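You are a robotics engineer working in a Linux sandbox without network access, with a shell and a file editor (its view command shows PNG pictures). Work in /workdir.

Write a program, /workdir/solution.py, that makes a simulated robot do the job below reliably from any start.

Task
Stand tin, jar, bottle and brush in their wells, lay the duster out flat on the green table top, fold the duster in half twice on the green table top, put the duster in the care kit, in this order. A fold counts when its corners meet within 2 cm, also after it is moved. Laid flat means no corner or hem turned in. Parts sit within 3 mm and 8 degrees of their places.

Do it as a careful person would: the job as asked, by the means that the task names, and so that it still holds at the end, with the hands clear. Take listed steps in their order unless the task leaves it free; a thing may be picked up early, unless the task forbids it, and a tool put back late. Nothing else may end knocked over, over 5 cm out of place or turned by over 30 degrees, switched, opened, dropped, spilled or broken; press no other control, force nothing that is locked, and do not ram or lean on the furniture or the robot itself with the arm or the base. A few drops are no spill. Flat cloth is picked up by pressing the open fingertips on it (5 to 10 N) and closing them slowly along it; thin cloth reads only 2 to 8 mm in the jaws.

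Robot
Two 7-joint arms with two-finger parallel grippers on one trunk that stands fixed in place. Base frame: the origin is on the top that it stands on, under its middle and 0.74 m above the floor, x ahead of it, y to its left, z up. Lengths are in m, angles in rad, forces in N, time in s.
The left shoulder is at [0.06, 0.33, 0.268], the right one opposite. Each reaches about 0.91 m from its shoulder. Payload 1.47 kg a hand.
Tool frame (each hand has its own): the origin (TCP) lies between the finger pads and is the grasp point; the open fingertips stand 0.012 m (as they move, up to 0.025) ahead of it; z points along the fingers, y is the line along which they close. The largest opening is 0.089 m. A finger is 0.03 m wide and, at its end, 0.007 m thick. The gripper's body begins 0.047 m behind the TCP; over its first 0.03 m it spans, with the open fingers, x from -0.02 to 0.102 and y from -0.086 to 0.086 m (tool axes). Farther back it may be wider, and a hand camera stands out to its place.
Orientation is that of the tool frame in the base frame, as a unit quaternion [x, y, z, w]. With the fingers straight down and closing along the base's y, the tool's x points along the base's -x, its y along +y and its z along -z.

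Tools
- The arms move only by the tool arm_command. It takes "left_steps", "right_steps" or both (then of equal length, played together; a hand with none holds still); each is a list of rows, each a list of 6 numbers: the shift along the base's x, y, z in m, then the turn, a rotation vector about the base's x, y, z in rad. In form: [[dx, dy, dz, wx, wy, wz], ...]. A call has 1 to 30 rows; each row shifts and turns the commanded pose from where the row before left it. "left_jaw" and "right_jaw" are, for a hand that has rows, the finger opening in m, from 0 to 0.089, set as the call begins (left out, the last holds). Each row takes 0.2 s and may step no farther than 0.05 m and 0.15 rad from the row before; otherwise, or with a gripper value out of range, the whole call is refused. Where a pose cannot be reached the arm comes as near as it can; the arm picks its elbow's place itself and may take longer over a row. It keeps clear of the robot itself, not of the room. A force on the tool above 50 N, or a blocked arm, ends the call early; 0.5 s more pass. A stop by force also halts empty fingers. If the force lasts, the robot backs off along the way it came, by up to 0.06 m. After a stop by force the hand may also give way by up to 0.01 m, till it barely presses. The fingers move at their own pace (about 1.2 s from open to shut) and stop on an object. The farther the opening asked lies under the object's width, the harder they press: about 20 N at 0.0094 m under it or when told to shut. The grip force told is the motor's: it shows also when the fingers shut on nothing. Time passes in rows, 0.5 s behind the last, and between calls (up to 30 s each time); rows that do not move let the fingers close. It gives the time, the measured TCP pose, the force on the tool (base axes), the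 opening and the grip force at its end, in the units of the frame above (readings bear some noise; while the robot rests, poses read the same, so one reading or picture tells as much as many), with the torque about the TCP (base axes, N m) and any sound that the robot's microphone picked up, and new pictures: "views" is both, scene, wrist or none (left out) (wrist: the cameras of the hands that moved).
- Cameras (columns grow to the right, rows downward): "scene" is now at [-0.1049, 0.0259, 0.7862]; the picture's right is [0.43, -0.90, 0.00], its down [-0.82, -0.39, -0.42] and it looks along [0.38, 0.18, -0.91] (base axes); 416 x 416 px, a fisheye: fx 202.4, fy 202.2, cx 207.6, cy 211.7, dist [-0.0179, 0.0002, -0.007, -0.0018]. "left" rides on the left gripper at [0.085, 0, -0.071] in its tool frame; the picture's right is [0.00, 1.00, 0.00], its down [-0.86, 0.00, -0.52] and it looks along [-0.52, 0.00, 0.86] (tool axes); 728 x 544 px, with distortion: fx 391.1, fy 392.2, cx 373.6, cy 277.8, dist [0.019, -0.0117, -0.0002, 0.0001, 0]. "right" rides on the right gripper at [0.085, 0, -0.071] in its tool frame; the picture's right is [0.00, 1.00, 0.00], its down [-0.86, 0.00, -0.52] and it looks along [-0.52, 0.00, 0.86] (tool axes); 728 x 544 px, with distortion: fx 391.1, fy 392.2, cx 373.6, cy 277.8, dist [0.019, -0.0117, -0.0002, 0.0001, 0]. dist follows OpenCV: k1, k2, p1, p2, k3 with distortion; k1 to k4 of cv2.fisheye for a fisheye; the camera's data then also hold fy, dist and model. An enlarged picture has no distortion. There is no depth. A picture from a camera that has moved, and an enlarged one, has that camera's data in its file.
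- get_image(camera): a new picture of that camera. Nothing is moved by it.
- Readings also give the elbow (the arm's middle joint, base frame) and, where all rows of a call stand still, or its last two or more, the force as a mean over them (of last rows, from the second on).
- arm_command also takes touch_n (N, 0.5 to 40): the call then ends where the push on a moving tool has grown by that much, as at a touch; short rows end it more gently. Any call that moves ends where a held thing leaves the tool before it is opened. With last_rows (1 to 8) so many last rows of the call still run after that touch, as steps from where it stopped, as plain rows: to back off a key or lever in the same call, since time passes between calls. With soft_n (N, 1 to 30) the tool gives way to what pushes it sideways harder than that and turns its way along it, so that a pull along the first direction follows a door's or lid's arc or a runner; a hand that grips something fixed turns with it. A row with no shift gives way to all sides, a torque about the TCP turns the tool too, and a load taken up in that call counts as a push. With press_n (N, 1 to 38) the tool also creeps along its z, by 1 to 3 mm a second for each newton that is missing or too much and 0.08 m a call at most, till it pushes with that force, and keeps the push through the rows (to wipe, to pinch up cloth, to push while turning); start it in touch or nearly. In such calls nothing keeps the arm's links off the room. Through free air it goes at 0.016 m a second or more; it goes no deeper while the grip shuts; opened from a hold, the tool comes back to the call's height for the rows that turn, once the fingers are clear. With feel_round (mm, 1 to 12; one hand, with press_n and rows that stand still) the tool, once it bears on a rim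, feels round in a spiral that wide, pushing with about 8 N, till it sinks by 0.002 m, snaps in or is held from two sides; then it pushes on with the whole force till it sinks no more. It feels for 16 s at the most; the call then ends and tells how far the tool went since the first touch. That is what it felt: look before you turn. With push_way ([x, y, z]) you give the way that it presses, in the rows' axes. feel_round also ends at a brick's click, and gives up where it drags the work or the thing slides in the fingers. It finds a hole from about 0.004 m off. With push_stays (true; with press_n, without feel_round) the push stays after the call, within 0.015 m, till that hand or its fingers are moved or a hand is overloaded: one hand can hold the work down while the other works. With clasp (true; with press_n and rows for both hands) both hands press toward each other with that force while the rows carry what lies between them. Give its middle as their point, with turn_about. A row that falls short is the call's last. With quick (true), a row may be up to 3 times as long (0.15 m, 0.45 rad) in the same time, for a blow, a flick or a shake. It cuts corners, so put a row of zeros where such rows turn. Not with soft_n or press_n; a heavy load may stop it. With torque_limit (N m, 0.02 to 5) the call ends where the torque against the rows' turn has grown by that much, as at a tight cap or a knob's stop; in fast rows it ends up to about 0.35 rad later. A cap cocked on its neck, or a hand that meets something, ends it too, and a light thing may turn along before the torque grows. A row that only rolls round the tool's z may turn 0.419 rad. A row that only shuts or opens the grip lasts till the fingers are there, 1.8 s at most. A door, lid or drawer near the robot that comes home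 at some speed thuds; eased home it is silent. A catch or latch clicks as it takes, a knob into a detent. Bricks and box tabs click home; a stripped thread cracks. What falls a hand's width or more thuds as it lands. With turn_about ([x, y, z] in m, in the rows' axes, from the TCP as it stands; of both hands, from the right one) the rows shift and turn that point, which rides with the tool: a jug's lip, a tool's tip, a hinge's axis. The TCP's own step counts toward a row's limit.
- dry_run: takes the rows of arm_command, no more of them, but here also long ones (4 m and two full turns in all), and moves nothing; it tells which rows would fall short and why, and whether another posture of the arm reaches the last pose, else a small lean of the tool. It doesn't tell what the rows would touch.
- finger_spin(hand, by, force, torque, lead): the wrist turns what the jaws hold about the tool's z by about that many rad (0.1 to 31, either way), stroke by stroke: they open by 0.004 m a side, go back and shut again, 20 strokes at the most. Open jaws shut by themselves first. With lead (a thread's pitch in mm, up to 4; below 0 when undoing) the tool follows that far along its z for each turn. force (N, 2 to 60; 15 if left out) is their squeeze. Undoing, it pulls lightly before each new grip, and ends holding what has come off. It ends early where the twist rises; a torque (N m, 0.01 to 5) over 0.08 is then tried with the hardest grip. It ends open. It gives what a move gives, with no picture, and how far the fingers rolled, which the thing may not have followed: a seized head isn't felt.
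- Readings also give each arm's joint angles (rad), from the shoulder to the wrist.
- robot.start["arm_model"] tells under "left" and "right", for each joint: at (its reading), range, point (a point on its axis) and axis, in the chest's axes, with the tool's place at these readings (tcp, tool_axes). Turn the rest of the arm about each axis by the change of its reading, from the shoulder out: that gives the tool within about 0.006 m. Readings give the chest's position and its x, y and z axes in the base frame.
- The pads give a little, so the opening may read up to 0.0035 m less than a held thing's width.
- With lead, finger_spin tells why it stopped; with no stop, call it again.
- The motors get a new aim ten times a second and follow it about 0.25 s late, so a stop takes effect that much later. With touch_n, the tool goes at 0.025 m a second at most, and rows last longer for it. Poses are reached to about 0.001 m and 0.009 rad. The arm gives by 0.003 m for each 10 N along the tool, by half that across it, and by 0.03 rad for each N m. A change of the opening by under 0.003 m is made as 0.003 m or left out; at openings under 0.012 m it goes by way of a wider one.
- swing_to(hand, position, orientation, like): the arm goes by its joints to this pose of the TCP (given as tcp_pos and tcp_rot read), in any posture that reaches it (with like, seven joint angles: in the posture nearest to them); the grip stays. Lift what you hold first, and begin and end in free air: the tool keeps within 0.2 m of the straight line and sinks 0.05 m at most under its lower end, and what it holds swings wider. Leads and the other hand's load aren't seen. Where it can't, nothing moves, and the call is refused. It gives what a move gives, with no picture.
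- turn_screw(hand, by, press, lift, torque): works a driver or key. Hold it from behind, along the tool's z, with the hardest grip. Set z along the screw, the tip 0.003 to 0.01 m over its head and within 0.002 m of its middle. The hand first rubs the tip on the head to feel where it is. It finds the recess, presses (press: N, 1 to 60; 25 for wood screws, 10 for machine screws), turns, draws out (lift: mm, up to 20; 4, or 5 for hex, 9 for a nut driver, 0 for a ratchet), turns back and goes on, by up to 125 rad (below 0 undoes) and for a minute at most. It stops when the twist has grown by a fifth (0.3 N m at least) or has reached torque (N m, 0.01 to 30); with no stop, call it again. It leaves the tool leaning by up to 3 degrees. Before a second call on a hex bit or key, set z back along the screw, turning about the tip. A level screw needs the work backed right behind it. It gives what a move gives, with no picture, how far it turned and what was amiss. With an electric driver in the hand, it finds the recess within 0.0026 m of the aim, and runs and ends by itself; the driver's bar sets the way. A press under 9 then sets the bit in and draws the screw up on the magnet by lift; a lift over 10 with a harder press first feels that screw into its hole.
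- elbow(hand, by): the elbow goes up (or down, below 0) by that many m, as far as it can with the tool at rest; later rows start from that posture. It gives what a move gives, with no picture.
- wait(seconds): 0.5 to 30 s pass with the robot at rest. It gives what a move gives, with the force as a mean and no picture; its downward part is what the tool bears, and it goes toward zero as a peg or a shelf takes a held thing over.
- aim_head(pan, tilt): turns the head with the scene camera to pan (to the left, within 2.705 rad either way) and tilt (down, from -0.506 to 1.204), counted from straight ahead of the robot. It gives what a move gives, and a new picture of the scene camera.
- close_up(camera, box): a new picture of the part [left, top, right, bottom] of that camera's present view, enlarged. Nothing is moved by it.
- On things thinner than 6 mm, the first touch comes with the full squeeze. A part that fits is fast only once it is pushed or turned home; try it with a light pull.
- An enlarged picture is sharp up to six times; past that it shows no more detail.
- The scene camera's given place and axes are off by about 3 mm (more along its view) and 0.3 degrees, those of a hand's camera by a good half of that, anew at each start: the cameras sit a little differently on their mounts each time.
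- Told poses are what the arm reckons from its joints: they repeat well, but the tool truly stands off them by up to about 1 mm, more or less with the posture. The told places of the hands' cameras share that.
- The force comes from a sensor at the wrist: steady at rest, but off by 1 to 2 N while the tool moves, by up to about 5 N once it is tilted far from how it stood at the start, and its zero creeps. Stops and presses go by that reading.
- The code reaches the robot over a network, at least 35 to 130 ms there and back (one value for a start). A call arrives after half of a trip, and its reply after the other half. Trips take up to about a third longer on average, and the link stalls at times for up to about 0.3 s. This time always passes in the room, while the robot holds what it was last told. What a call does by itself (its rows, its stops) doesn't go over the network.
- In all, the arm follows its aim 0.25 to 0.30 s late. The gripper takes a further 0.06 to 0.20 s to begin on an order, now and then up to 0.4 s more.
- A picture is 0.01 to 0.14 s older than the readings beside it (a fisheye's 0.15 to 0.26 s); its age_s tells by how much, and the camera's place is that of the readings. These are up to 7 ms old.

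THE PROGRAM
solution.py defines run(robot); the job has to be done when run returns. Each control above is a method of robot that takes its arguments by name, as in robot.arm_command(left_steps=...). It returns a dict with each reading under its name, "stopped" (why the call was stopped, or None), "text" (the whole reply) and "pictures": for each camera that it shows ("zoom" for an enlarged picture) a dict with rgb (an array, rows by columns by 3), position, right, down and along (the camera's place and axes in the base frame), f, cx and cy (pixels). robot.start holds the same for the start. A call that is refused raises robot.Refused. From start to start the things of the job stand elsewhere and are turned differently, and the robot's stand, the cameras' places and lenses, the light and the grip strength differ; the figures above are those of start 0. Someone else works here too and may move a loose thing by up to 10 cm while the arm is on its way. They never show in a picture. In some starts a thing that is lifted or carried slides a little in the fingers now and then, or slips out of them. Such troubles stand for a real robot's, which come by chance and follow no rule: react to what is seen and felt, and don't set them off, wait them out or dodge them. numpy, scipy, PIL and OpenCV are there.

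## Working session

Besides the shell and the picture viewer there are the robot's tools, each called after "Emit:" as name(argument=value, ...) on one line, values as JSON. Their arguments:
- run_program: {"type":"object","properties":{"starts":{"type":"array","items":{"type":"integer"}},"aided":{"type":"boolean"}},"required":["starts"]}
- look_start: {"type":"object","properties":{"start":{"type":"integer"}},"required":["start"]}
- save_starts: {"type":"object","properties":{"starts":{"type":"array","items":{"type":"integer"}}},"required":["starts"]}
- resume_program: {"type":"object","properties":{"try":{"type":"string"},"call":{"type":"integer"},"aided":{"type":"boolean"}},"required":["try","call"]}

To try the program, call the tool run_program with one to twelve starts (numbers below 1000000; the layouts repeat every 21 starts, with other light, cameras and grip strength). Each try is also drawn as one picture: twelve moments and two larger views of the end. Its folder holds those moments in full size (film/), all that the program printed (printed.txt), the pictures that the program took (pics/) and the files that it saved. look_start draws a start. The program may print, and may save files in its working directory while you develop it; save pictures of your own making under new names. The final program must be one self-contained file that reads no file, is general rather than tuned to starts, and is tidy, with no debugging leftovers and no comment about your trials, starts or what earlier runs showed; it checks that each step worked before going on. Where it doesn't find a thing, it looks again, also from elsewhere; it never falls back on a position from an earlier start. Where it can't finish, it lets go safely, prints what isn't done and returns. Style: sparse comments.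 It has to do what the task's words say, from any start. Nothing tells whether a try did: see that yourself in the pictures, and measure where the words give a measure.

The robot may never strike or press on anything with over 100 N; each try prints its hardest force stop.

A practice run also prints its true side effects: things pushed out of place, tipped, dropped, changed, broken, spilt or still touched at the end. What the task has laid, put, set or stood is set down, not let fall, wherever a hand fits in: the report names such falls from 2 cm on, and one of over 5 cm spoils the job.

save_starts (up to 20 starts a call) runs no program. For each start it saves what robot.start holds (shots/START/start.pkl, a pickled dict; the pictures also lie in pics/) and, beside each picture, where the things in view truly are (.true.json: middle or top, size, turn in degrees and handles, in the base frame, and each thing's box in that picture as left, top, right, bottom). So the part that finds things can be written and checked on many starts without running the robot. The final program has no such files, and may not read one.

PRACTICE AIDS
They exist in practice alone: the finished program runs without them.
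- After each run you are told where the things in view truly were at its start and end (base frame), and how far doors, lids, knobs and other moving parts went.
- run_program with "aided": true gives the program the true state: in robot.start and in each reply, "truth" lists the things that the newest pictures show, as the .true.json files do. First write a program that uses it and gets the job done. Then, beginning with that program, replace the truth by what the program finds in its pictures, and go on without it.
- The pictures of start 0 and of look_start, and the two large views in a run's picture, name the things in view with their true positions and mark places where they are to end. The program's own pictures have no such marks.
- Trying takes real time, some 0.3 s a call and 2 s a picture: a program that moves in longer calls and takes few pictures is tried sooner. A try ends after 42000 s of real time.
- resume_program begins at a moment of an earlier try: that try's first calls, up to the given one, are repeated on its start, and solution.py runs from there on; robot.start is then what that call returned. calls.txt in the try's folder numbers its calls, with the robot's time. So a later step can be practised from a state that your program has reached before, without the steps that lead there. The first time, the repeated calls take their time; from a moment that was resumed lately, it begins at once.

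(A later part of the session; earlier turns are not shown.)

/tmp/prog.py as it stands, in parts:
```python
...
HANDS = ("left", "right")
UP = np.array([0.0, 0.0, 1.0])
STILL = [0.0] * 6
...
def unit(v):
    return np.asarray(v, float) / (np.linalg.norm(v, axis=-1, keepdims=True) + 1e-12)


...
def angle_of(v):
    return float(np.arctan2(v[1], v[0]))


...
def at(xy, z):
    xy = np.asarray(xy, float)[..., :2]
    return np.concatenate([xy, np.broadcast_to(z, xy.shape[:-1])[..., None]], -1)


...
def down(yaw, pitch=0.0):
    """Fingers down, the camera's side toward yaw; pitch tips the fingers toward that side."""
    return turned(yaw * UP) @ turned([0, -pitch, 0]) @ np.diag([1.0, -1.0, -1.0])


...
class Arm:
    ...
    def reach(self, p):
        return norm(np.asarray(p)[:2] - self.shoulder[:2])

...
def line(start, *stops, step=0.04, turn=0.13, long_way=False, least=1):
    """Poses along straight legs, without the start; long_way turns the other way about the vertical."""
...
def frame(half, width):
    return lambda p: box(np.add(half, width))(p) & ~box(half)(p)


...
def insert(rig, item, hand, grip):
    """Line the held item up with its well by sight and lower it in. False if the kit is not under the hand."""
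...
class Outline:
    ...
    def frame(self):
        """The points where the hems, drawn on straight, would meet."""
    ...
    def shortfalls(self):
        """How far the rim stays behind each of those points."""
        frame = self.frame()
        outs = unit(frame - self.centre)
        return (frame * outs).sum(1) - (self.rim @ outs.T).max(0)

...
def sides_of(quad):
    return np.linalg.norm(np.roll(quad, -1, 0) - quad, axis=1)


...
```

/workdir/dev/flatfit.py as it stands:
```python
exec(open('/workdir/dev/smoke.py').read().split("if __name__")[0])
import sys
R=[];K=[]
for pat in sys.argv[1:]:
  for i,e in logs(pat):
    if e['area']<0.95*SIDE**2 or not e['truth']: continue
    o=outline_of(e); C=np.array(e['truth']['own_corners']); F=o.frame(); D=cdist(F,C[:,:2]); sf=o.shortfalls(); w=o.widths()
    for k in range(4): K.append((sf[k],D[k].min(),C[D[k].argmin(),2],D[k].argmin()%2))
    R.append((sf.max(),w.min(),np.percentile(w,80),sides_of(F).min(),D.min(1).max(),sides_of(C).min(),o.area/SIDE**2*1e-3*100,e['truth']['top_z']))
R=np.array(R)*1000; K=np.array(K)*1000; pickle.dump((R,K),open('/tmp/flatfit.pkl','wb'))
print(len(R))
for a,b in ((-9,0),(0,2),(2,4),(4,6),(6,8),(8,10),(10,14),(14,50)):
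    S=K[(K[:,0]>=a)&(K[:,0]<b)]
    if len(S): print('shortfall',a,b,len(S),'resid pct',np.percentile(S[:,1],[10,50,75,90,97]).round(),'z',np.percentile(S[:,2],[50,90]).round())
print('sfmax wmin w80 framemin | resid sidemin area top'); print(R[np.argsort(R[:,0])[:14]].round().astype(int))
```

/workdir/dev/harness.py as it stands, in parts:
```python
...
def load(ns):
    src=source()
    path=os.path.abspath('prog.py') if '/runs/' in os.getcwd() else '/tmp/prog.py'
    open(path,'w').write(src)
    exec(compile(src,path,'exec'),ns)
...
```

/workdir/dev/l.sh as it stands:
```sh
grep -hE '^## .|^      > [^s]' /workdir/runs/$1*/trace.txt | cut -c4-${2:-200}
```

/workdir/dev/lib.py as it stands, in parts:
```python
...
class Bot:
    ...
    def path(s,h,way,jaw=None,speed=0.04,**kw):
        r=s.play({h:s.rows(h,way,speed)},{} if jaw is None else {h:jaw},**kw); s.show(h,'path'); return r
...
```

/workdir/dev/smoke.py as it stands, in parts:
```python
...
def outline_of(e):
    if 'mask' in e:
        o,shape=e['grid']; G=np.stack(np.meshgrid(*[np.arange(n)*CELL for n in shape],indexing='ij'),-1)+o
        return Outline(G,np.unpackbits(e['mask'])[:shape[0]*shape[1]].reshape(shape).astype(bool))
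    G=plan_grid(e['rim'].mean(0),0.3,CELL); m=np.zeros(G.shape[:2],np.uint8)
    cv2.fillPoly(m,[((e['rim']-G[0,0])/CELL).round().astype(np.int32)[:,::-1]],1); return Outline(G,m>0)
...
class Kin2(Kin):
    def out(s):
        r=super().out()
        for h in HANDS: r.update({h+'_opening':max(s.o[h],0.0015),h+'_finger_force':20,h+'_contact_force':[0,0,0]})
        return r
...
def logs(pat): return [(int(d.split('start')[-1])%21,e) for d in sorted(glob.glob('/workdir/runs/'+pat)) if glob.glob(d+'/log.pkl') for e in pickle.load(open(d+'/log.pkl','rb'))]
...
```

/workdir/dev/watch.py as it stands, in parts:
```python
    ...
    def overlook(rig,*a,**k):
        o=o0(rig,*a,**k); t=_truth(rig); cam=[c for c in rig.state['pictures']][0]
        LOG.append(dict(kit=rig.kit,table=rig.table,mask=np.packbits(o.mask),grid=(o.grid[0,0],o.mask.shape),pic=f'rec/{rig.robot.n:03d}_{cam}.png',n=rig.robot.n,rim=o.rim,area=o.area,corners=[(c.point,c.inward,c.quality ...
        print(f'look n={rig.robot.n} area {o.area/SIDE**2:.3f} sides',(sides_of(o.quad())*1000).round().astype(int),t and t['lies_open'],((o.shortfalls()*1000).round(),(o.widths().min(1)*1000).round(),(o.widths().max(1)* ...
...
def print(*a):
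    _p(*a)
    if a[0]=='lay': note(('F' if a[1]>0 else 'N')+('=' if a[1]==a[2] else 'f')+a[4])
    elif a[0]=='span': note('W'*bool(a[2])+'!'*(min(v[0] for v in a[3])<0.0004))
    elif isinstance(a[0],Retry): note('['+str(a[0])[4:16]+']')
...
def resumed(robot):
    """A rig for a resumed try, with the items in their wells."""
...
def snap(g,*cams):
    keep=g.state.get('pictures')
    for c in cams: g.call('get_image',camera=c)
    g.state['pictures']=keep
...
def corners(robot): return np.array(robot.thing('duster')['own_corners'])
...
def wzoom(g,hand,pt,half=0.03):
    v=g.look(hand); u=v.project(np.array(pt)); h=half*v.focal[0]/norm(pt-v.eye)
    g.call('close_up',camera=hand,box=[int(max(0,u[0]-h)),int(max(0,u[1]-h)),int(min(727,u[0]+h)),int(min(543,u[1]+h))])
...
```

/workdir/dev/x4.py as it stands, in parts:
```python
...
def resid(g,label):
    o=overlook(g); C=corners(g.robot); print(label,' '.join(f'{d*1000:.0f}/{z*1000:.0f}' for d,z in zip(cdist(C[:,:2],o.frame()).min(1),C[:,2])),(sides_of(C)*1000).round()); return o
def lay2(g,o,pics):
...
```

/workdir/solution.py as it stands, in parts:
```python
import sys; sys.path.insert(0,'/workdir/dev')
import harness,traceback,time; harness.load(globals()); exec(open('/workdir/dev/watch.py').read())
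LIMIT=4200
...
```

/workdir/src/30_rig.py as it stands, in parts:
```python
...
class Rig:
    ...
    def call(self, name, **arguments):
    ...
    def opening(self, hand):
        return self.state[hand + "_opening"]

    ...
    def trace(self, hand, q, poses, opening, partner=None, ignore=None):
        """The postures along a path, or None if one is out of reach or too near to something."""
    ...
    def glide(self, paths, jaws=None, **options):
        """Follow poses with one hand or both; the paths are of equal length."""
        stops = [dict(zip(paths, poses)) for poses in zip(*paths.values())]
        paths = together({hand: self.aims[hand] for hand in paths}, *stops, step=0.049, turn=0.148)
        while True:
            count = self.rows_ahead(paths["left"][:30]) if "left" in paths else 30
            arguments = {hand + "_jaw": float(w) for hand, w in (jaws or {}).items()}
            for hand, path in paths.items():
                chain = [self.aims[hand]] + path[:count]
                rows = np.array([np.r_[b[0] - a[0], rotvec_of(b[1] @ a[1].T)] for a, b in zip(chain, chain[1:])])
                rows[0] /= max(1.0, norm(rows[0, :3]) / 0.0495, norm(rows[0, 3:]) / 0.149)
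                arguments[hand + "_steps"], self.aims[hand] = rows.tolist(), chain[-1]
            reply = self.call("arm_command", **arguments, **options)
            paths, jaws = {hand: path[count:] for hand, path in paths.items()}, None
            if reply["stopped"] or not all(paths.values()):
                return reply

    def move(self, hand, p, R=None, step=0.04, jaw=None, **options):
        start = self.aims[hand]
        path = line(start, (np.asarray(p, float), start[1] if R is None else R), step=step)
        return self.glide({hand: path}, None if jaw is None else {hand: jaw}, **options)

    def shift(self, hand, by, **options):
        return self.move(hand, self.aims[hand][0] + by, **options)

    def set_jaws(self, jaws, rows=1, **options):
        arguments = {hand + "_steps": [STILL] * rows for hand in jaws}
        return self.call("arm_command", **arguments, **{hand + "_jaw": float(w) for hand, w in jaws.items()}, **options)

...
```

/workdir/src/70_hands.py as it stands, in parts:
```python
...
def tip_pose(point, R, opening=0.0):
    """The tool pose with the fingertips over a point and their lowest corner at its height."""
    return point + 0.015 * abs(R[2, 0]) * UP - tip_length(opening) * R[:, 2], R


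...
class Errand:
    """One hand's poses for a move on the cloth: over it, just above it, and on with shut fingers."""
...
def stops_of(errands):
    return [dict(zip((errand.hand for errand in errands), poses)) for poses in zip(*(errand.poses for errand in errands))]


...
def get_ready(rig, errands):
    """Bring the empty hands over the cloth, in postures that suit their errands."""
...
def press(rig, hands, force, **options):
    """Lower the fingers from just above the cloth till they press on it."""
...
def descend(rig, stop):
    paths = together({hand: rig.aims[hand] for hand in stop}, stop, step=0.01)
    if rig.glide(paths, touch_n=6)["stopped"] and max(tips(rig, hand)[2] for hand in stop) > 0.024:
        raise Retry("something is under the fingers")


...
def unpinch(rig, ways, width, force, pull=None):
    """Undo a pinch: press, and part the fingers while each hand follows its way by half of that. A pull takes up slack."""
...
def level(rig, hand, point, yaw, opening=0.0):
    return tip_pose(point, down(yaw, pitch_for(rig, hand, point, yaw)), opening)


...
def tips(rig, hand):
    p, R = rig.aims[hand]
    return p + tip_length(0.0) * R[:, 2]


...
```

```bash
cd /workdir; cat > dev/sum.py <<'E'
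import sys,glob,pickle,numpy as np,re
SIDE=0.289
for d in sorted(glob.glob(f'/workdir/runs/{sys.argv[1]}_start*'),key=lambda d:int(d.split('start')[-1])):
    try: L=pickle.load(open(d+'/log.pkl','rb'))
    except Exception: L=[]
    T=open(d+'/trace.txt').read()
    s=' '.join(f"{e['area']/SIDE**2*100:.0f}"+(e['note'].replace('  ',' ') if len(sys.argv)>2 else ''.join(re.findall(r' ([NF])=',e['note'])))+('*' if e.get('stage')=='flat' else '') for e in L)
    print(d.split('start')[-1],s,'|',' '.join(re.findall(r'## ((?:GIVEUP|CRASH).{0,60})',T)),set(re.findall(r'(\w+ \w+ leant on something, up to \d+)',T)) or '')
E
python dev/sum.py 095; grep -h "CHECK\|FLAT" runs/095*/trace.txt | cut -c1-150
```

```text
126 18 40N 32 32N 42F 72F 48F 28N 44F 49 39F 24 31F 36N 69F 97N 100N 101N 101N | GIVEUP the tin is not in its well GIVEUP time 
128 21 34N 85F 103N 92N 85F 81N 84F 94N 95N 94N 30 35F 35N 94N 102N 100N | GIVEUP time 
129 17 40N 64F 56N 92F 100F 89F 89N 96N 100N 100N 99N 98N 97N 95N 99N 93N 101F 99F 91N | GIVEUP time 
130 26 27 36F 47N 64F 83N 100N 96N 95N 90N 84F 86N 92N 94N 95N 89F 96F 94N 84N | GIVEUP time 
131 18 30N 33N 33F 40F 35F | GIVEUP the duster is not laid flat 
133 28N 54F 84N 100N 99N 97N 95N 89F 93N 95N 89F 86F 73F 68N 58 39F 43N | GIVEUP time 
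134 19 32 35F 54N 99N 100N 102N 99N 99N 101N 101N 101N 97N 97N 99N 100N 99N 100N 99N 98N 99N 98N | GIVEUP time 
135 17 27 40N 59F 100F 99F 102N 34N 59 43N 56F 94N 88F 81N 93N 33 30F 48N 101N 97N | GIVEUP time 
137 21 35F 28 26 23 27 44N 67F 86N 80F 87N 95N 98N 90N 97N 98N 89N 93F 88N 93N 93N | GIVEUP time 
138 28 29 29F 36N 55F 94N 101N 95N 100N 99F 99N 99N 82N 84N 85N 81N 89N 89N | GIVEUP time 
143 17 19 33N 24 30F 28 31F 35F 32N 35 35F 55N 66F 97N 90N | GIVEUP time 
145 21 32 44F 58F 42F 44N 34 32F 42N 25 35F 80N 98 55F 65N 87F 77F 76F | GIVEUP time 
```

```bash
cd /workdir; python dev/flatfit.py '095_*'; cat dev/lshow.py
```

```text
60
shortfall -9 0 61 resid pct [ 1.  5.  8. 11. 13.] z [ 8. 10.]
shortfall 0 2 37 resid pct [ 2.  4.  6. 10. 18.] z [4. 9.]
shortfall 2 4 41 resid pct [ 2.  4.  6. 11. 12.] z [1. 8.]
shortfall 4 6 33 resid pct [ 3.  5.  7.  8. 13.] z [1. 9.]
shortfall 6 8 13 resid pct [ 2.  6. 10. 10. 13.] z [1. 9.]
shortfall 8 10 15 resid pct [ 6.  8.  9. 27. 37.] z [1. 4.]
shortfall 10 14 12 resid pct [11. 12. 13. 41. 44.] z [1. 3.]
shortfall 14 50 28 resid pct [23. 26. 29. 39. 46.] z [20. 20.]
sfmax wmin w80 framemin | resid sidemin area top
[[  1 283 291 281   9 284 100  10]
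 [  3 285 292 286   8 285 100   9]
 [  4 280 292 277   9 281 100   9]
 [  4 275 288 272  13 253  97  15]
 [  4 284 290 284   5 284 100  11]
 [  4 285 292 284  10 279 101  12]
 [  5 276 289 277  12 274  98  13]
 [  5 284 294 279   6 286 103  12]
 [  5 258 295 255  28 230  97  18]
 [  5 278 290 274   7 272  99  15]
 [  6 283 290 283   7 280  99  12]
 [  6 265 288 259  12 240  96  15]
 [  6 279 292 279  13 273 100  13]
 [  6 279 290 279  11 272 100  13]]
"""lshow.py cols px run[:from:to]...: the logged looks as plan views"""
import sys,glob,os,pickle; sys.path.insert(0,'/workdir/dev')
from cshow import *
def cell(d,e,px,half=0.24):
    f=d+'/'+e['pic']; p,st,tag=harness.rec(f); v=View(p); rim=e['rim']
    c=(rim.min(0)+rim.max(0))/2; half=max(0.12,(rim.max(0)-rim.min(0)).max()/2+0.045); s=px/(2*half)
    G=plan_grid(c,half,0.5/s)[::-1,::-1]; im=v.pixels(p['rgb'][...,::-1].copy(),v.project(at(G,0.003))); im=cv2.resize(im,(px,px),interpolation=cv2.INTER_AREA)
    im=np.clip((im*v.gain[::-1]-40)*1.25,0,255).astype(np.uint8)
    uv=lambda q:(int(px/2-(q[1]-c[1])*s),int(px/2-(q[0]-c[0])*s))
    t=e['truth']
    if t:
        for i,q in enumerate(t['own_corners']): cv2.circle(im,uv(q),3,(255,255,0),1,cv2.LINE_AA); cv2.putText(im,str(i),(uv(q)[0]+3,uv(q)[1]+10),0,0.3,(255,255,0),1,cv2.LINE_AA)
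    for pt,inw,q in e['corners']:
        if q>0.3: cv2.putText(im,f'{min(q*10,9):.0f}',tuple(np.add(uv(pt-0.016*inw),(-3,3)).tolist()),0,0.33,(255,255,255),1,cv2.LINE_AA)
    for h,q in e['marks']: cv2.drawMarker(im,uv(q),(255,0,0) if h=='left' else (0,0,160),cv2.MARKER_CROSS,7,2)
    cv2.putText(im,f"{d.split('start')[-1]}#{e['n']} {e['area']/SIDE**2:.2f}/{t['lies_open'] if t else ''}",(2,10),0,0.35,(255,255,255),1,cv2.LINE_AA)
    cv2.putText(im,e['note'],(0,px-3),0,0.33,(255,255,255),1,cv2.LINE_AA)
    return im
def sheet(ims,cols,out='viz/m.png'):
    while len(ims)%cols: ims.append(ims[0]*0)
    cv2.imwrite(out,np.vstack([np.hstack(ims[i:i+cols]) for i in range(0,len(ims),cols)]))
if __name__=='__main__':
    ims=[]
    for a in sys.argv[3:]:
        name,*r=a.split(':'); sl=slice(*[int(x) if x else None for x in r]) if r else slice(None)
        for d in sorted(glob.glob('/workdir/runs/'+name+'*' if 'start' not in name else '/workdir/runs/'+name),key=lambda d:int(d.split('start')[-1])):
            if os.path.exists(d+'/log.pkl'): ims+=[cell(d,e,int(sys.argv[2])) for e in pickle.load(open(d+'/log.pkl','rb'))[sl]]
    sheet(ims,int(sys.argv[1]))
```

```bash
cd /workdir; python dev/lshow.py 7 200 095_start134:4:18 095_start129:4:18 095_start130:5:12
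```

```text
(no output)
```

View /workdir/viz/m.png

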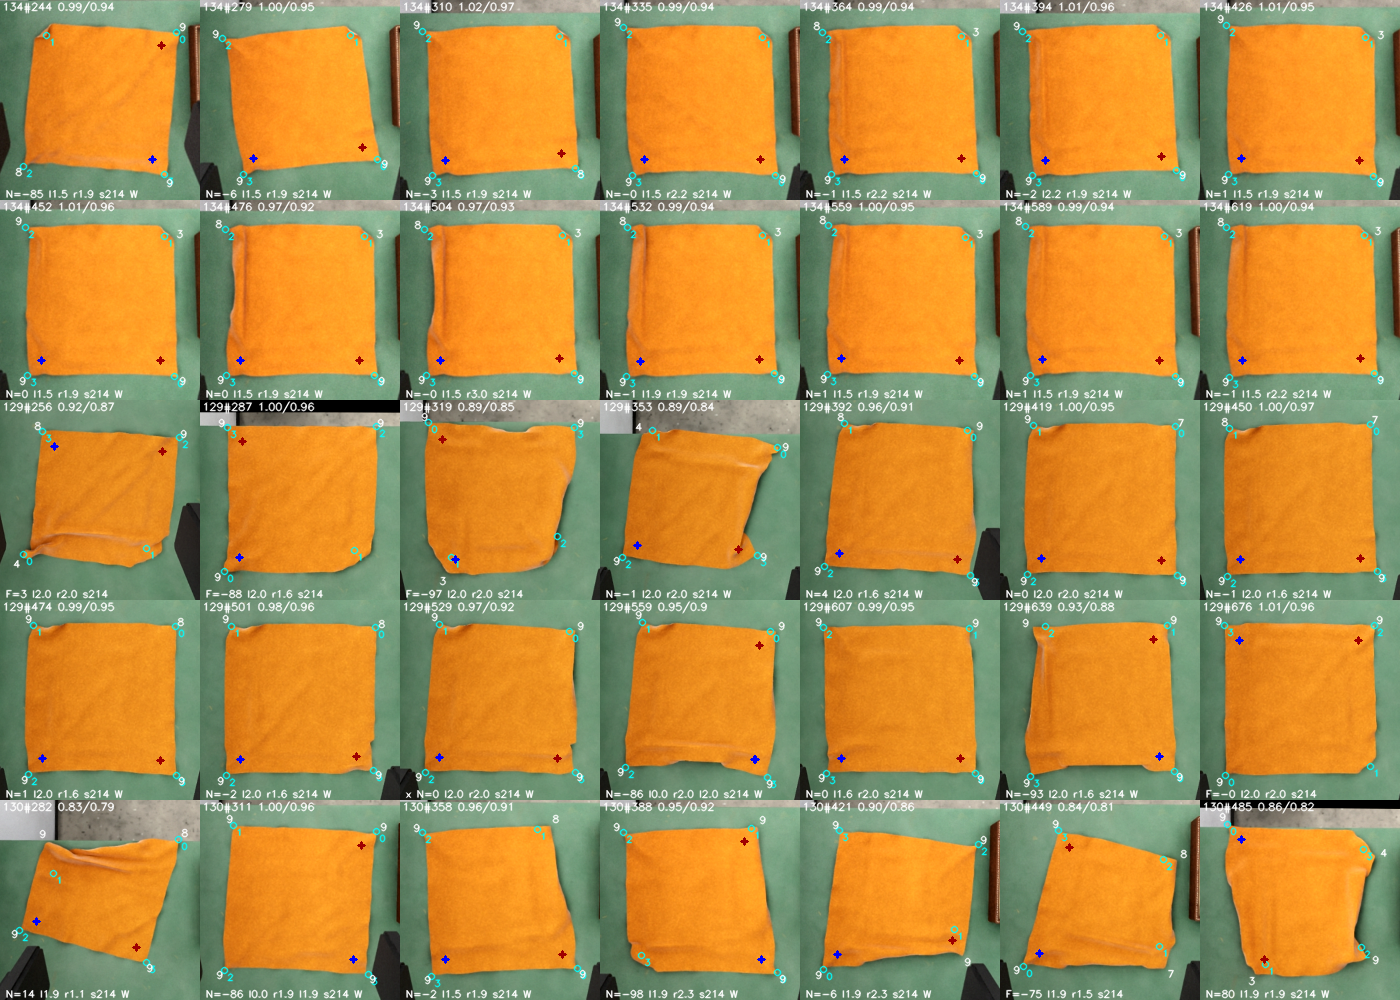

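```bash
cd /workdir; python dev/lshow.py 8 175 095_start143:0:16 095_start145:0:16 095_start135:3:11 095_start131:0:8
```

```text
(no output)
```

View /workdir/viz/m.png

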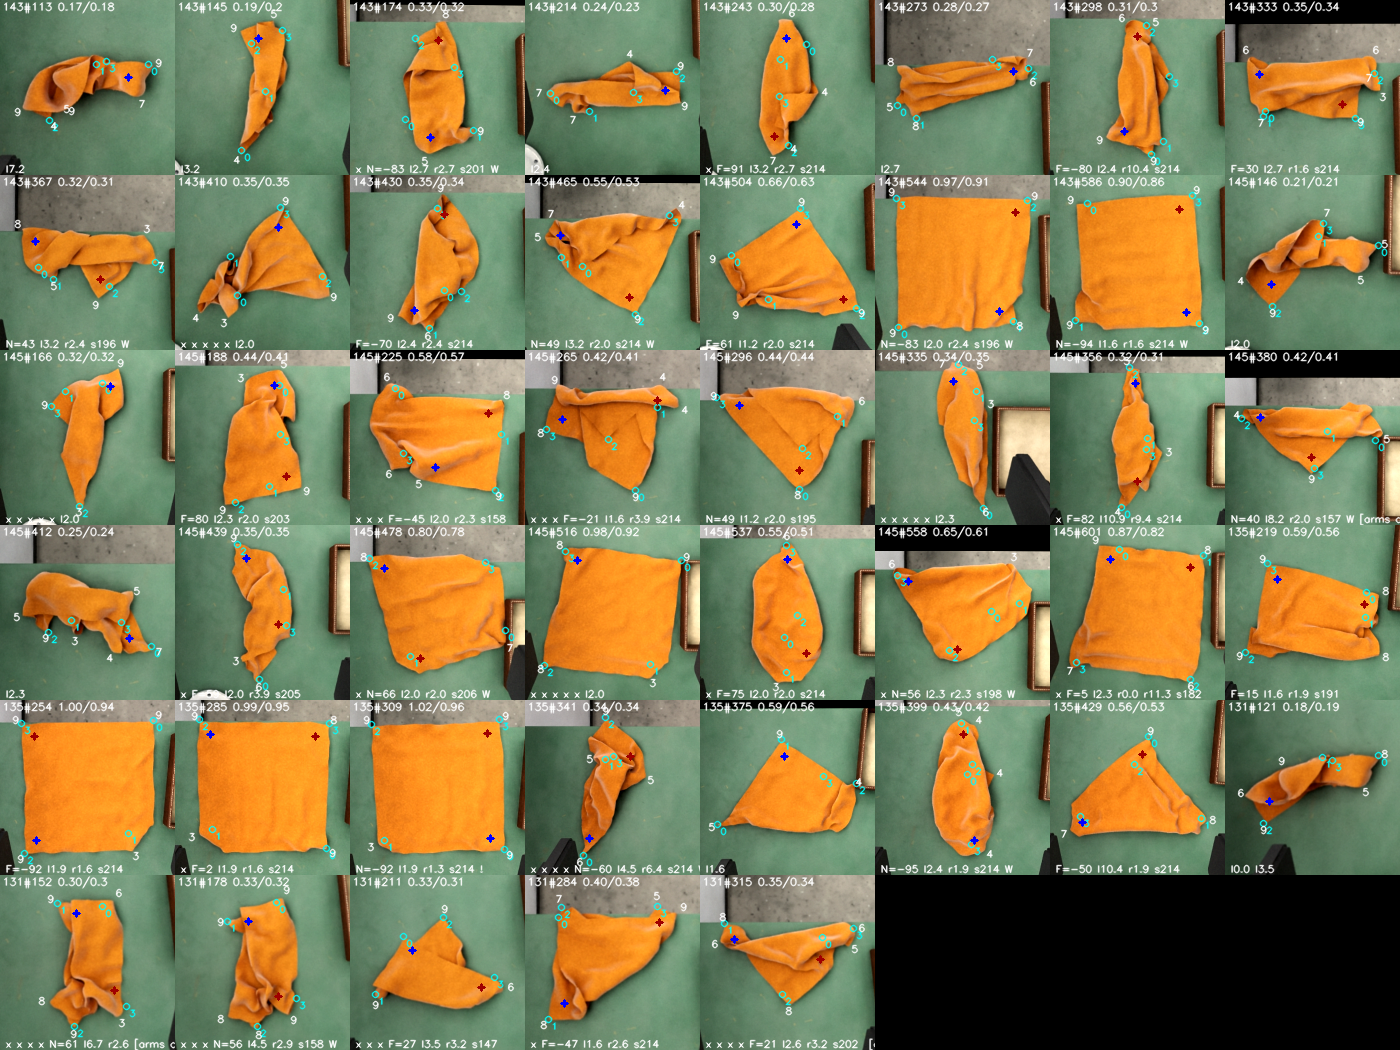

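```bash
cd /workdir; cat > dev/x5.py <<'E'
import sys; sys.path.insert(0,'/workdir/dev')
import harness,traceback; harness.load(globals()); exec(open('/workdir/dev/watch.py').read())
def resid(g,label):
    o=overlook(g); C=corners(g.robot); print(label,' '.join(f'{d*1000:.0f}/{z*1000:.0f}' for d,z in zip(cdist(C[:,:2],o.frame()).min(1),C[:,2])),(sides_of(C)*1000).round()); return o
def stroke(rig,point,out,width,force=6):
    for hand,flip in itertools.product(sorted(HANDS,key=lambda h:abs(rig.arms[h].reach(point)-0.42)),(1,-1)):
        yaw=angle_of(out)+flip*np.pi/2; R=level(rig,hand,at(point,0.0),yaw)[1]
        e=Errand(rig,hand,[tip_pose(at(point+t*out,z),R) for t,z in ((0,0.06),(0,0.008),(width/2,0.008),(width/2,0.09))],width)
        if get_ready(rig,[e]):
            rig.set_jaws({hand:0.0}); descend(rig,stops_of([e])[2]); unpinch(rig,{hand:out},width,force); return True
    print('no way')
def run(robot):
    robot,g=resumed(robot); g.berth=0.008
    try:
        g.cloth=np.array([[0.38,0.18]]); o=resid(g,'start')
        for k in np.argsort(-o.shortfalls())[:3]:
            F=o.frame()[k]; out=unit(F-o.centre); d=0.022+2*max(o.shortfalls()[k],0.005)
            wzoom(g,'left',at(F-0.02*out,0.0),0.045)
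            stroke(g,F-d*out,out,min(d+0.008,0.085)); o=resid(g,f'after {k} {d:.3f}'); wzoom(g,'left',at(F-0.02*out,0.0),0.045)
    except Exception: print('CRASH',traceback.format_exc()[-400:].replace('\n',' '))
E
cp dev/x5.py solution.py; f=runs/095_start131/trace.txt; n=$(grep -n "not in sight" $f | head -1 | cut -d: -f1); sed -n "$((n-90)),$((n))p" $f | grep -v "^      q" | sed -e 's/arm_command//; s/.push_way.: \[0, 0, -1\]//; s/ t=[^]]*\]/]/; s/ F=\[[^]]*\]//g' | grep -A14 "^## pinched" | cut -c1-200; cat dev/zs.py | head -20
```

```text
## pinched n= 324 [0.0026, 0.0032]
[325]  {} L n=9 p=[0.5292, 0.2912, 0.2291] o=0.0026/27.7 R n=9 p=[0.4842, 0.127, 0.2294] o=0.0029/27.8
[326] elbow {'by': -0.0219} L n=0 p=[0.529, 0.2914, 0.2297] o=0.0026/28.2
[327]  {} L n=11 p=[0.2577, 0.2593, 0.3254] o=0.0026/28.3 R n=11 p=[0.2472, 0.0934, 0.326] o=0.0029/27.7
[328] elbow {'by': 0.0239} L n=0 p=[0.2575, 0.2593, 0.3252] o=0.0026/27.6
[329]  {} L n=1 p=[0.2575, 0.2592, 0.3252] o=0.0026/28.2 R n=1 p=[0.2473, 0.0935, 0.3259] o=0.0029/27.6
[330]  {} L n=1 p=[0.2574, 0.2647, 0.3251] o=0.0026/27.7 R n=1 p=[0.2474, 0.0878, 0.3256] o=0.0029/27.6
[331]  {} L n=1 p=[0.2574, 0.2683, 0.3252] o=0.0026/27.6 R n=1 p=[0.2473, 0.0846, 0.3258] o=0.0029/28.0
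[332]  {} L n=1 p=[0.2573, 0.2718, 0.325] o=0.0026/27.4 R n=1 p=[0.2473, 0.0804, 0.3254] o=0.0029/27.7
[333]  {} L n=1 p=[0.2573, 0.2753, 0.3251] o=0.0026/27.9 R n=1 p=[0.2476, 0.0776, 0.3258] o=0.0029/27.5
[334]  {} L n=1 p=[0.257, 0.2785, 0.3249] o=0.0026/27.8 R n=1 p=[0.2476, 0.0734, 0.3253] o=0.0029/28.0
[335]  {} L n=1 p=[0.257, 0.2823, 0.325] o=0.0026/27.4 R n=1 p=[0.2476, 0.071, 0.3254] o=0.0029/27.8
## span 0.202 False [(0.0026, 27.4), (0.0029, 27.8)]
[336]  {} L n=10 p=[0.4335, 0.2802, 0.1429] o=0.0026/27.9 R n=10 p=[0.4296, 0.0776, 0.1431] o=0.0029/27.7
[337] elbow {'by': -0.0261} L n=0 p=[0.4333, 0.2799, 0.1427] o=0.0026/28.3
"""zs.py cols px run: logged looks, then the zooms"""
import sys,glob; sys.path.insert(0,'/workdir/dev')
from lshow import *
px=int(sys.argv[2]); ims=[]
for r in sys.argv[3:]:
  for d in glob.glob('/workdir/runs/'+r+'*'):
    L=[(e['n'],cell(d,e,px)) for e in pickle.load(open(d+'/log.pkl','rb'))] if os.path.exists(d+'/log.pkl') else []
    L+=[(int(f.split('/')[-1][:3]),cv2.resize(cv2.imread(f),(px,px),interpolation=cv2.INTER_AREA)) for f in glob.glob(d+'/rec/*zoom.png')]
    ims+=[im for n,im in sorted(L,key=lambda e:e[0])]
sheet(ims,int(sys.argv[1]))
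```

Emit:
resume_program(try="095_start134", call=244, aided=true)

```text
start 134: the program ran to its end; ended at 559 s after 63 calls; force stops 0; side effects: none; picture: runs/096_start134/film.png
truly, at the start (base frame, m): care kit middle [0.401, -0.145, 0.015], turned 92.0 degrees; horsehair brush middle [0.06, -0.122, 0.018], turned -6.0 degrees; balm tin middle [0.199, -0.009, 0.014], turned -31.0 degrees; wax jar middle [0.256, -0.354, 0.021], turned 6.0 degrees; lotion bottle middle [0.183, -0.138, 0.042], turned 7.0 degrees; duster middle [0.3, 0.184, 0.02], its own corners [[0.373, 0.084, 0.003], [0.319, 0.184, 0.001], [0.181, 0.221, 0.001], [0.344, 0.189, 0.048]], 20% lying open; green table top top [0.2, 0.062, 0.0], turned 0.0 degrees; care kit top [0.4, -0.095, 0.005], turned 92.0 degrees
truly, at the end (base frame, m): care kit middle [0.401, -0.145, 0.015], turned 92.0 degrees; horsehair brush middle [0.403, -0.244, 0.03], turned -178.0 degrees; balm tin middle [0.466, -0.23, 0.026], turned -96.0 degrees; wax jar middle [0.34, -0.224, 0.033], turned 14.0 degrees; lotion bottle middle [0.34, -0.27, 0.054], turned 41.0 degrees; duster middle [0.377, 0.196, 0.002], its own corners [[0.509, 0.033, 0.004], [0.511, 0.305, 0.019], [0.245, 0.351, 0.011], [0.218, 0.069, 0.007]], 96% lying open; green table top top [0.2, 0.062, 0.0], turned 0.0 degrees; care kit top [0.4, -0.095, 0.005], turned 92.0 degrees
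```

```bash
cd /workdir; sh dev/l.sh 096 | grep -v "^look"; python dev/zs.py 5 270 096; f=runs/095_start131/trace.txt; grep -v "^      q" $f | sed -e 's/arm_command//; s/ t=[^]]*\]/]/; s/ F=\[[^]]*\]//g' | grep -A11 "^\[337\]" | cut -c1-200
```

```text
start 4/10 30/18 9/12 4/9 [260. 267. 283. 286.]
after 3 0.061 3/8 25/20 7/11 4/9 [269. 272. 282. 289.]
after 2 0.032 2/4 25/19 9/12 4/9 [272. 269. 280. 291.]
after 1 0.032 3/4 26/19 9/11 7/7 [272. 270. 283. 293.]
[337] elbow {'by': -0.0261} L n=0 p=[0.4333, 0.2799, 0.1427] o=0.0026/28.3
[338]  {} L n=6 p=[0.5299, 0.2812, 0.0323] o=0.0026/28.1 R n=6 p=[0.5298, 0.0805, 0.0335] o=0.0029/28.6
[339]  {'press_n': 6, 'push_way': [0, 0, -1]} L n=5 p=[0.531, 0.2815, 0.0271] o=0.0026/27.7 R n=5 p=[0.5295, 0.0807, 0.0319] o=0.0029/27.7
[340]  {'press_n': 6, 'push_way': [0, 0, -1]} L n=5 p=[0.5309, 0.2815, 0.0271] o=0.0026/27.6 R n=5 p=[0.5297, 0.0808, 0.0317] o=0.0029/28.0
[341]  {'left_jaw': 0.012, 'right_jaw': 0.012, 'press_n': 6, 'push_way': [0, 0, -1]} L n=3 p=[0.5338, 0.2845, 0.0273] o=0.0122/0.2 R n=3 p=[0.5319, 0.078, 0.0287] o=0.0115/0.0
[342]  {'left_jaw': 0.024, 'right_jaw': 0.024, 'press_n': 6, 'push_way': [0, 0, -1]} L n=3 p=[0.538, 0.2894, 0.0273] o=0.0243/0.2 R n=3 p=[0.5372, 0.0741, 0.0284] o=0.024/0.1
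[343]  {'left_jaw': 0.036, 'right_jaw': 0.036, 'press_n': 6, 'push_way': [0, 0, -1]} L n=3 p=[0.5417, 0.2924, 0.0265] o=0.0365/0.6 R n=3 p=[0.541, 0.0702, 0.0274] o=0.0365/0.4
[344]  {'left_jaw': 0.048, 'right_jaw': 0.048, 'press_n': 6, 'push_way': [0, 0, -1]} L n=3 p=[0.5464, 0.2967, 0.0252] o=0.0477/0.1 R n=3 p=[0.5453, 0.0667, 0.0257] o=0.0486/1.2
[345]  {'press_n': 4, 'push_way': [0, 0, -1]} L n=5 p=[0.5711, 0.302, 0.0253] o=0.0477/0.1 R n=5 p=[0.5702, 0.0604, 0.0266] o=0.0483/0.6
[346]  {} L n=6 p=[0.5709, 0.3023, 0.1077] o=0.0477/0.1 R n=6 p=[0.5705, 0.059, 0.1094] o=0.0483/0.0
[347]  {} R n=15 p=[0.3309, -0.3848, 0.3311] o=0.0483/0.0
[348]  {'left_jaw': 0.089} L n=8 p=[0.4505, 0.1882, 0.3611] o=0.089/0.2
```

View /workdir/viz/m.png

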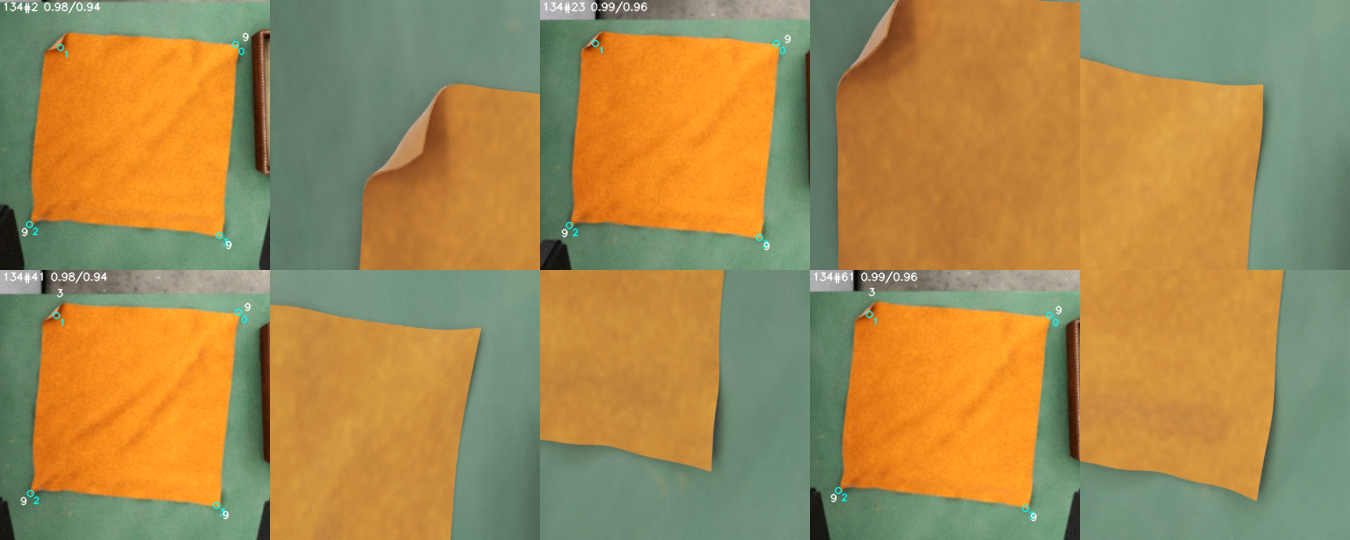

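```bash
cd /workdir; cat > dev/x6.py <<'E'
import sys; sys.path.insert(0,'/workdir/dev')
import harness,traceback; harness.load(globals()); exec(open('/workdir/dev/watch.py').read())
def c1(g,label,hand):
    snap(g,'scene'); C=corners(g.robot); d=C[1]-at(g.F,0); print(label,'along',round(d[:2]@g.out*1000),'z',round(d[2]*1000),'tip',round((tips(g,hand)[:2]-g.F)@g.out*1000),round(tips(g,hand)[2]*1000,1),'o',g.opening(hand),g.force(hand))
def run(robot):
    robot,g=resumed(robot); g.berth=0.008; rig=g
    try:
        g.cloth=np.array([[0.38,0.18]]); o=overlook(g); k=o.shortfalls().argmax(); F=g.F=o.frame()[k]; out=g.out=unit(F-o.centre); point=F-0.05*out; hand='left'
        for flip in (1,-1):
            yaw=angle_of(out)+flip*np.pi/2; R=down(yaw)
            e=Errand(rig,hand,[tip_pose(at(point+t*out,z),R) for t,z in ((0,0.06),(0,0.008),(0.03,0.008),(0.03,0.09))],0.06)
            if get_ready(rig,[e]): break
        rig.set_jaws({hand:0.0}); descend(rig,stops_of([e])[2]); press(rig,[hand],6); c1(g,'down',hand)
        for jaw in (0.012,0.024,0.032,0.040):
            rig.call('arm_command',left_steps=[STILL,[*(jaw-rig.opening(hand))/2*out,0,0,0,0],STILL],left_jaw=jaw,press_n=6,push_way=[0,0,-1]); c1(g,'open',hand)
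        wzoom(g,hand,at(F-0.02*out,0.0),0.04)
        for force,secs in ((8,2),(8,24),(25,6)):
            for _ in range(max(1,secs//6)): rig.call('arm_command',left_steps=[STILL]*min(30,secs*5),press_n=force,push_way=[0,0,-1])
            c1(g,f'pressed {force} {secs}',hand); p=rig.aims[hand][0].copy()
            rig.shift(hand,0.035*UP,step=0.01); c1(g,'up',hand); rig.call('wait',seconds=5); c1(g,'later',hand); wzoom(g,hand,at(F-0.02*out,0.0),0.04)
            rig.move(hand,p+0.006*UP-at(0.025*out,0.0),step=0.03); rig.move(hand,p+0.006*UP,step=0.008)
    except Exception: print('CRASH',traceback.format_exc()[-400:].replace('\n',' '))
E
cp dev/x6.py solution.py
```

```text
(no output)
```

Emit:
resume_program(try="095_start134", call=244, aided=true)

```text
start 134: the program ran to its end; ended at 562 s after 55 calls; force stops 0; side effects: care cloth is still touched; picture: runs/097_start134/film.png
truly, at the start (base frame, m): care kit middle [0.401, -0.145, 0.015], turned 92.0 degrees; horsehair brush middle [0.06, -0.122, 0.018], turned -6.0 degrees; balm tin middle [0.199, -0.009, 0.014], turned -31.0 degrees; wax jar middle [0.256, -0.354, 0.021], turned 6.0 degrees; lotion bottle middle [0.183, -0.138, 0.042], turned 7.0 degrees; duster middle [0.3, 0.184, 0.02], its own corners [[0.373, 0.084, 0.003], [0.319, 0.184, 0.001], [0.181, 0.221, 0.001], [0.344, 0.189, 0.048]], 20% lying open; green table top top [0.2, 0.062, 0.0], turned 0.0 degrees; care kit top [0.4, -0.095, 0.005], turned 92.0 degrees
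truly, at the end (base frame, m): care kit middle [0.401, -0.145, 0.015], turned 92.0 degrees; horsehair brush middle [0.403, -0.244, 0.03], turned -178.0 degrees; balm tin middle [0.466, -0.23, 0.026], turned -96.0 degrees; wax jar middle [0.34, -0.224, 0.033], turned 14.0 degrees; lotion bottle middle [0.34, -0.27, 0.054], turned 41.0 degrees; duster middle [0.376, 0.205, 0.002], its own corners [[0.507, 0.047, 0.008], [0.507, 0.314, 0.002], [0.243, 0.358, 0.012], [0.221, 0.079, 0.009]], 91% lying open; green table top top [0.2, 0.062, 0.0], turned 0.0 degrees; care kit top [0.4, -0.095, 0.005], turned 92.0 degrees
```

```bash
cd /workdir; sh dev/l.sh 097 | grep -v "^look"; python dev/zs.py 5 240 097
```

```text
down along -29 z 18 tip -49 1.1 o 0.0 [-1.  -0.2  5.2]
open along -23 z 19 tip -44 1.7 o 0.0115 [-1.  -0.7  6.1]
open along -12 z 22 tip -38 1.7 o 0.0237 [-1.3 -0.5  6.1]
open along -4 z 22 tip -34 1.6 o 0.0318 [-1.1 -0.7  6. ]
open along 5 z 18 tip -29 0.8 o 0.04 [-0.7 -0.7  5.6]
pressed 8 2 along 6 z 18 tip -29 0.9 o 0.04 [-1.5 -0.2  7.8]
up along -5 z 21 tip -30 32.5 o 0.04 [-0.4 -0.1  0.1]
later along -5 z 21 tip -30 32.5 o 0.04 [-0.2  0.1  0.2]
pressed 8 24 along 11 z 16 tip -26 0.9 o 0.04 [-0.1  0.8  7.2]
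up along -3 z 21 tip -28 32.6 o 0.0396 [ 0.   0.2 -0.2]
later along -3 z 21 tip -28 32.6 o 0.0396 [ 0.1  0.1 -0.1]
pressed 25 6 along 8 z 1 tip -23 -43.8 o 0.0918 [-5.7 -2.1 32.3]
up along 0 z 6 tip -25 -15.1 o 0.0536 [-1.8 -0.7 11.6]
later along 0 z 7 tip -25 -14.7 o 0.0522 [-2.6  0.  13.7]
```

View /workdir/viz/m.png

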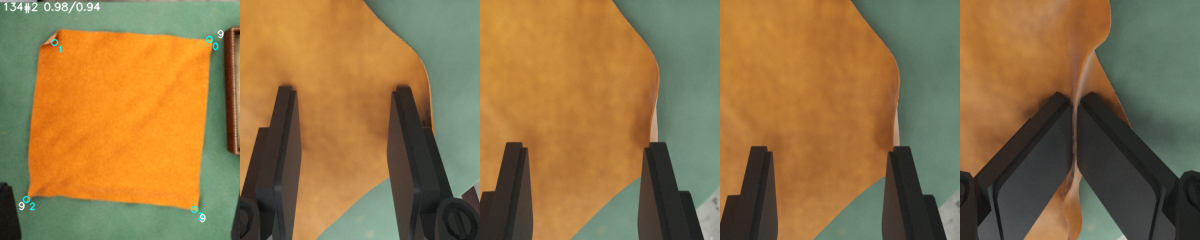

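```bash
cd /workdir; python - <<'E'
s=open('dev/x6.py').read()
i=s.index("        rig.set_jaws({hand:0.0})"); k=s.index("    except Exception")
s=s[:i]+'''        rig.set_jaws({hand:0.0})
        def to(*pts,step=0.008): rig.glide({hand:line(rig.aims[hand],*[tip_pose(at(F-t*out,z),R) for t,z in pts],step=step)})
        for force,secs in ((6,1),(8,6),(8,30)):
            to((0.05,0.035),(0.045,0.006),(0.011,0.005)); c1(g,'over',hand)
            for _ in range(max(1,secs//6)): rig.call('arm_command',left_steps=[STILL]*min(30,secs*5),press_n=force,push_way=[0,0,-1])
            c1(g,f'pressed {force} {secs}',hand)
            if secs==1: wzoom(g,hand,at(F-0.02*out,0.0),0.04)
            rig.shift(hand,0.035*UP,step=0.01); c1(g,'up',hand); rig.call('wait',seconds=10); c1(g,'later',hand); wzoom(g,hand,at(F-0.02*out,0.0),0.04)
'''+s[k:]
open('dev/x6.py','w').write(s)
E
cp dev/x6.py solution.py
```

```text
(no output)
```

Emit:
resume_program(try="095_start134", call=244, aided=true)

```text
start 134: the program ran to its end; ended at 573 s after 46 calls; force stops 0; side effects: none; picture: runs/098_start134/film.png
truly, at the start (base frame, m): care kit middle [0.401, -0.145, 0.015], turned 92.0 degrees; horsehair brush middle [0.06, -0.122, 0.018], turned -6.0 degrees; balm tin middle [0.199, -0.009, 0.014], turned -31.0 degrees; wax jar middle [0.256, -0.354, 0.021], turned 6.0 degrees; lotion bottle middle [0.183, -0.138, 0.042], turned 7.0 degrees; duster middle [0.3, 0.184, 0.02], its own corners [[0.373, 0.084, 0.003], [0.319, 0.184, 0.001], [0.181, 0.221, 0.001], [0.344, 0.189, 0.048]], 20% lying open; green table top top [0.2, 0.062, 0.0], turned 0.0 degrees; care kit top [0.4, -0.095, 0.005], turned 92.0 degrees
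truly, at the end (base frame, m): care kit middle [0.401, -0.145, 0.015], turned 92.0 degrees; horsehair brush middle [0.403, -0.244, 0.03], turned -178.0 degrees; balm tin middle [0.466, -0.23, 0.026], turned -96.0 degrees; wax jar middle [0.34, -0.224, 0.033], turned 14.0 degrees; lotion bottle middle [0.34, -0.27, 0.054], turned 41.0 degrees; duster middle [0.351, 0.187, 0.002], its own corners [[0.483, 0.032, 0.01], [0.495, 0.309, 0.02], [0.215, 0.337, 0.012], [0.198, 0.056, 0.009]], 94% lying open; green table top top [0.2, 0.062, 0.0], turned 0.0 degrees; care kit top [0.4, -0.095, 0.005], turned 92.0 degrees
```

```bash
cd /workdir; sh dev/l.sh 098 | grep -v "^look"; python dev/zs.py 5 240 098
```

```text
over along 1 z 8 tip -11 5.0 o 0.0 [0.  0.3 0.3]
pressed 6 1 along 4 z 2 tip -10 1.2 o 0.0 [-1.5 -0.2  7.5]
up along -9 z 20 tip -11 33.4 o 0.0 [-0.2  0.1  0.3]
later along -9 z 20 tip -11 33.4 o 0.0 [-0.3  0.   0.3]
over along 2 z 7 tip -11 5.0 o 0.0 [-0.6  0.5 -0.5]
pressed 8 6 along 4 z 2 tip -9 1.1 o 0.0 [0.  0.5 8.2]
up along -7 z 19 tip -11 32.4 o 0.0 [-0.2 -0.1 -0.4]
later along -8 z 20 tip -11 32.4 o 0.0 [ 0.2  0.2 -0.2]
over along 2 z 11 tip -11 5.1 o 0.0 [-0.2  0.5  0.3]
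pressed 8 30 along 6 z 2 tip -10 1.1 o 0.0 [0.  0.1 8.7]
up along -6 z 20 tip -11 32.4 o 0.0 [-0.2  0.2 -0.1]
later along -6 z 20 tip -11 32.4 o 0.0 [-0.3  0.6 -0.1]
```

```bash
cd /workdir; cat > /tmp/a4.py <<'E'
exec(open('/workdir/dev/smoke.py').read().split("if __name__")[0])
import re
for s in (126,128,129,130,133,134,135,137,138,143,145):
    L=[e for i,e in logs(f'095_start{s}')]; out=[]; ever=set()
    for a,b in zip(L,L[1:]):
        C0=np.array(a['truth']['own_corners'])[:,:2]; held={int(cdist([p],C0).argmin()) for h,p in a['marks'] if cdist([p],C0).min()<0.06}
        if b['area']>0.92*SIDE**2 and len(out)<3:
            o=outline_of(b); C=np.array(b['truth']['own_corners']); D=cdist(C[:,:2],o.frame()).min(1)
            out.append(''.join(re.findall(r' ([NF])=',a['note']))+' '+' '.join(f"{'H' if k in held else 'h' if k in ever else ''}{D[k]*1000:.0f}/{C[k,2]*1000:.0f}" for k in range(4))+f' m{sides_of(C).min()*1000:.0f}')
        ever|=held
    print(s,' | '.join(out))
E
python /tmp/a4.py
```

```text
126 F H5/7 H28/1 h5/1 h8/1 m263 | N h5/8 h11/1 H5/1 H12/1 m273 | N h6/8 h11/1 H4/1 H12/1 m273
128 F H4/5 h3/1 h5/1 H6/1 m286 | F H10/6 h41/14 h4/8 H11/3 m237 | N h6/5 H38/4 H2/7 h3/2 m245
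129 F h4/7 h45/1 H1/1 H3/4 m248 | N h9/1 h12/9 H3/2 H6/3 m240 | N h3/1 h11/9 H5/2 H4/3 m272
130 N h1/8 h4/1 H8/4 H4/1 m285 | N H6/7 h31/1 h7/4 H0/1 m230 | N H5/8 h11/1 h6/6 H38/1 m244
133 N h3/1 h2/1 H2/9 H9/5 m284 | N H3/6 h3/1 h2/7 H19/3 m269 | N H7/7 H28/1 h4/7 h3/5 m230
134 N h1/10 35/18 H10/12 H3/9 m260 | N H1/9 28/19 h5/10 H6/5 m266 | N H6/8 28/19 h5/10 H4/1 m266
135 F H3/4 45/3 h3/2 H7/2 m234 | F h6/3 44/2 H8/1 H5/3 m245 | F h5/1 33/1 H5/1 H1/3 m262
137 N h2/1 h2/4 H6/1 H16/1 m232 | N h2/1 h2/5 H9/1 H9/1 m263 | N H8/6 H14/6 h4/1 h4/1 m270
138 F H27/-1 11/1 h7/1 H5/12 m256 | N h10/1 3/1 H5/6 H8/12 m279 | N h5/1 H5/3 H10/3 h39/1 m210
143 F h5/13 h18/11 H9/13 H7/0 m255
145 N h2/1 H41/1 H10/1 h13/18 m252
```

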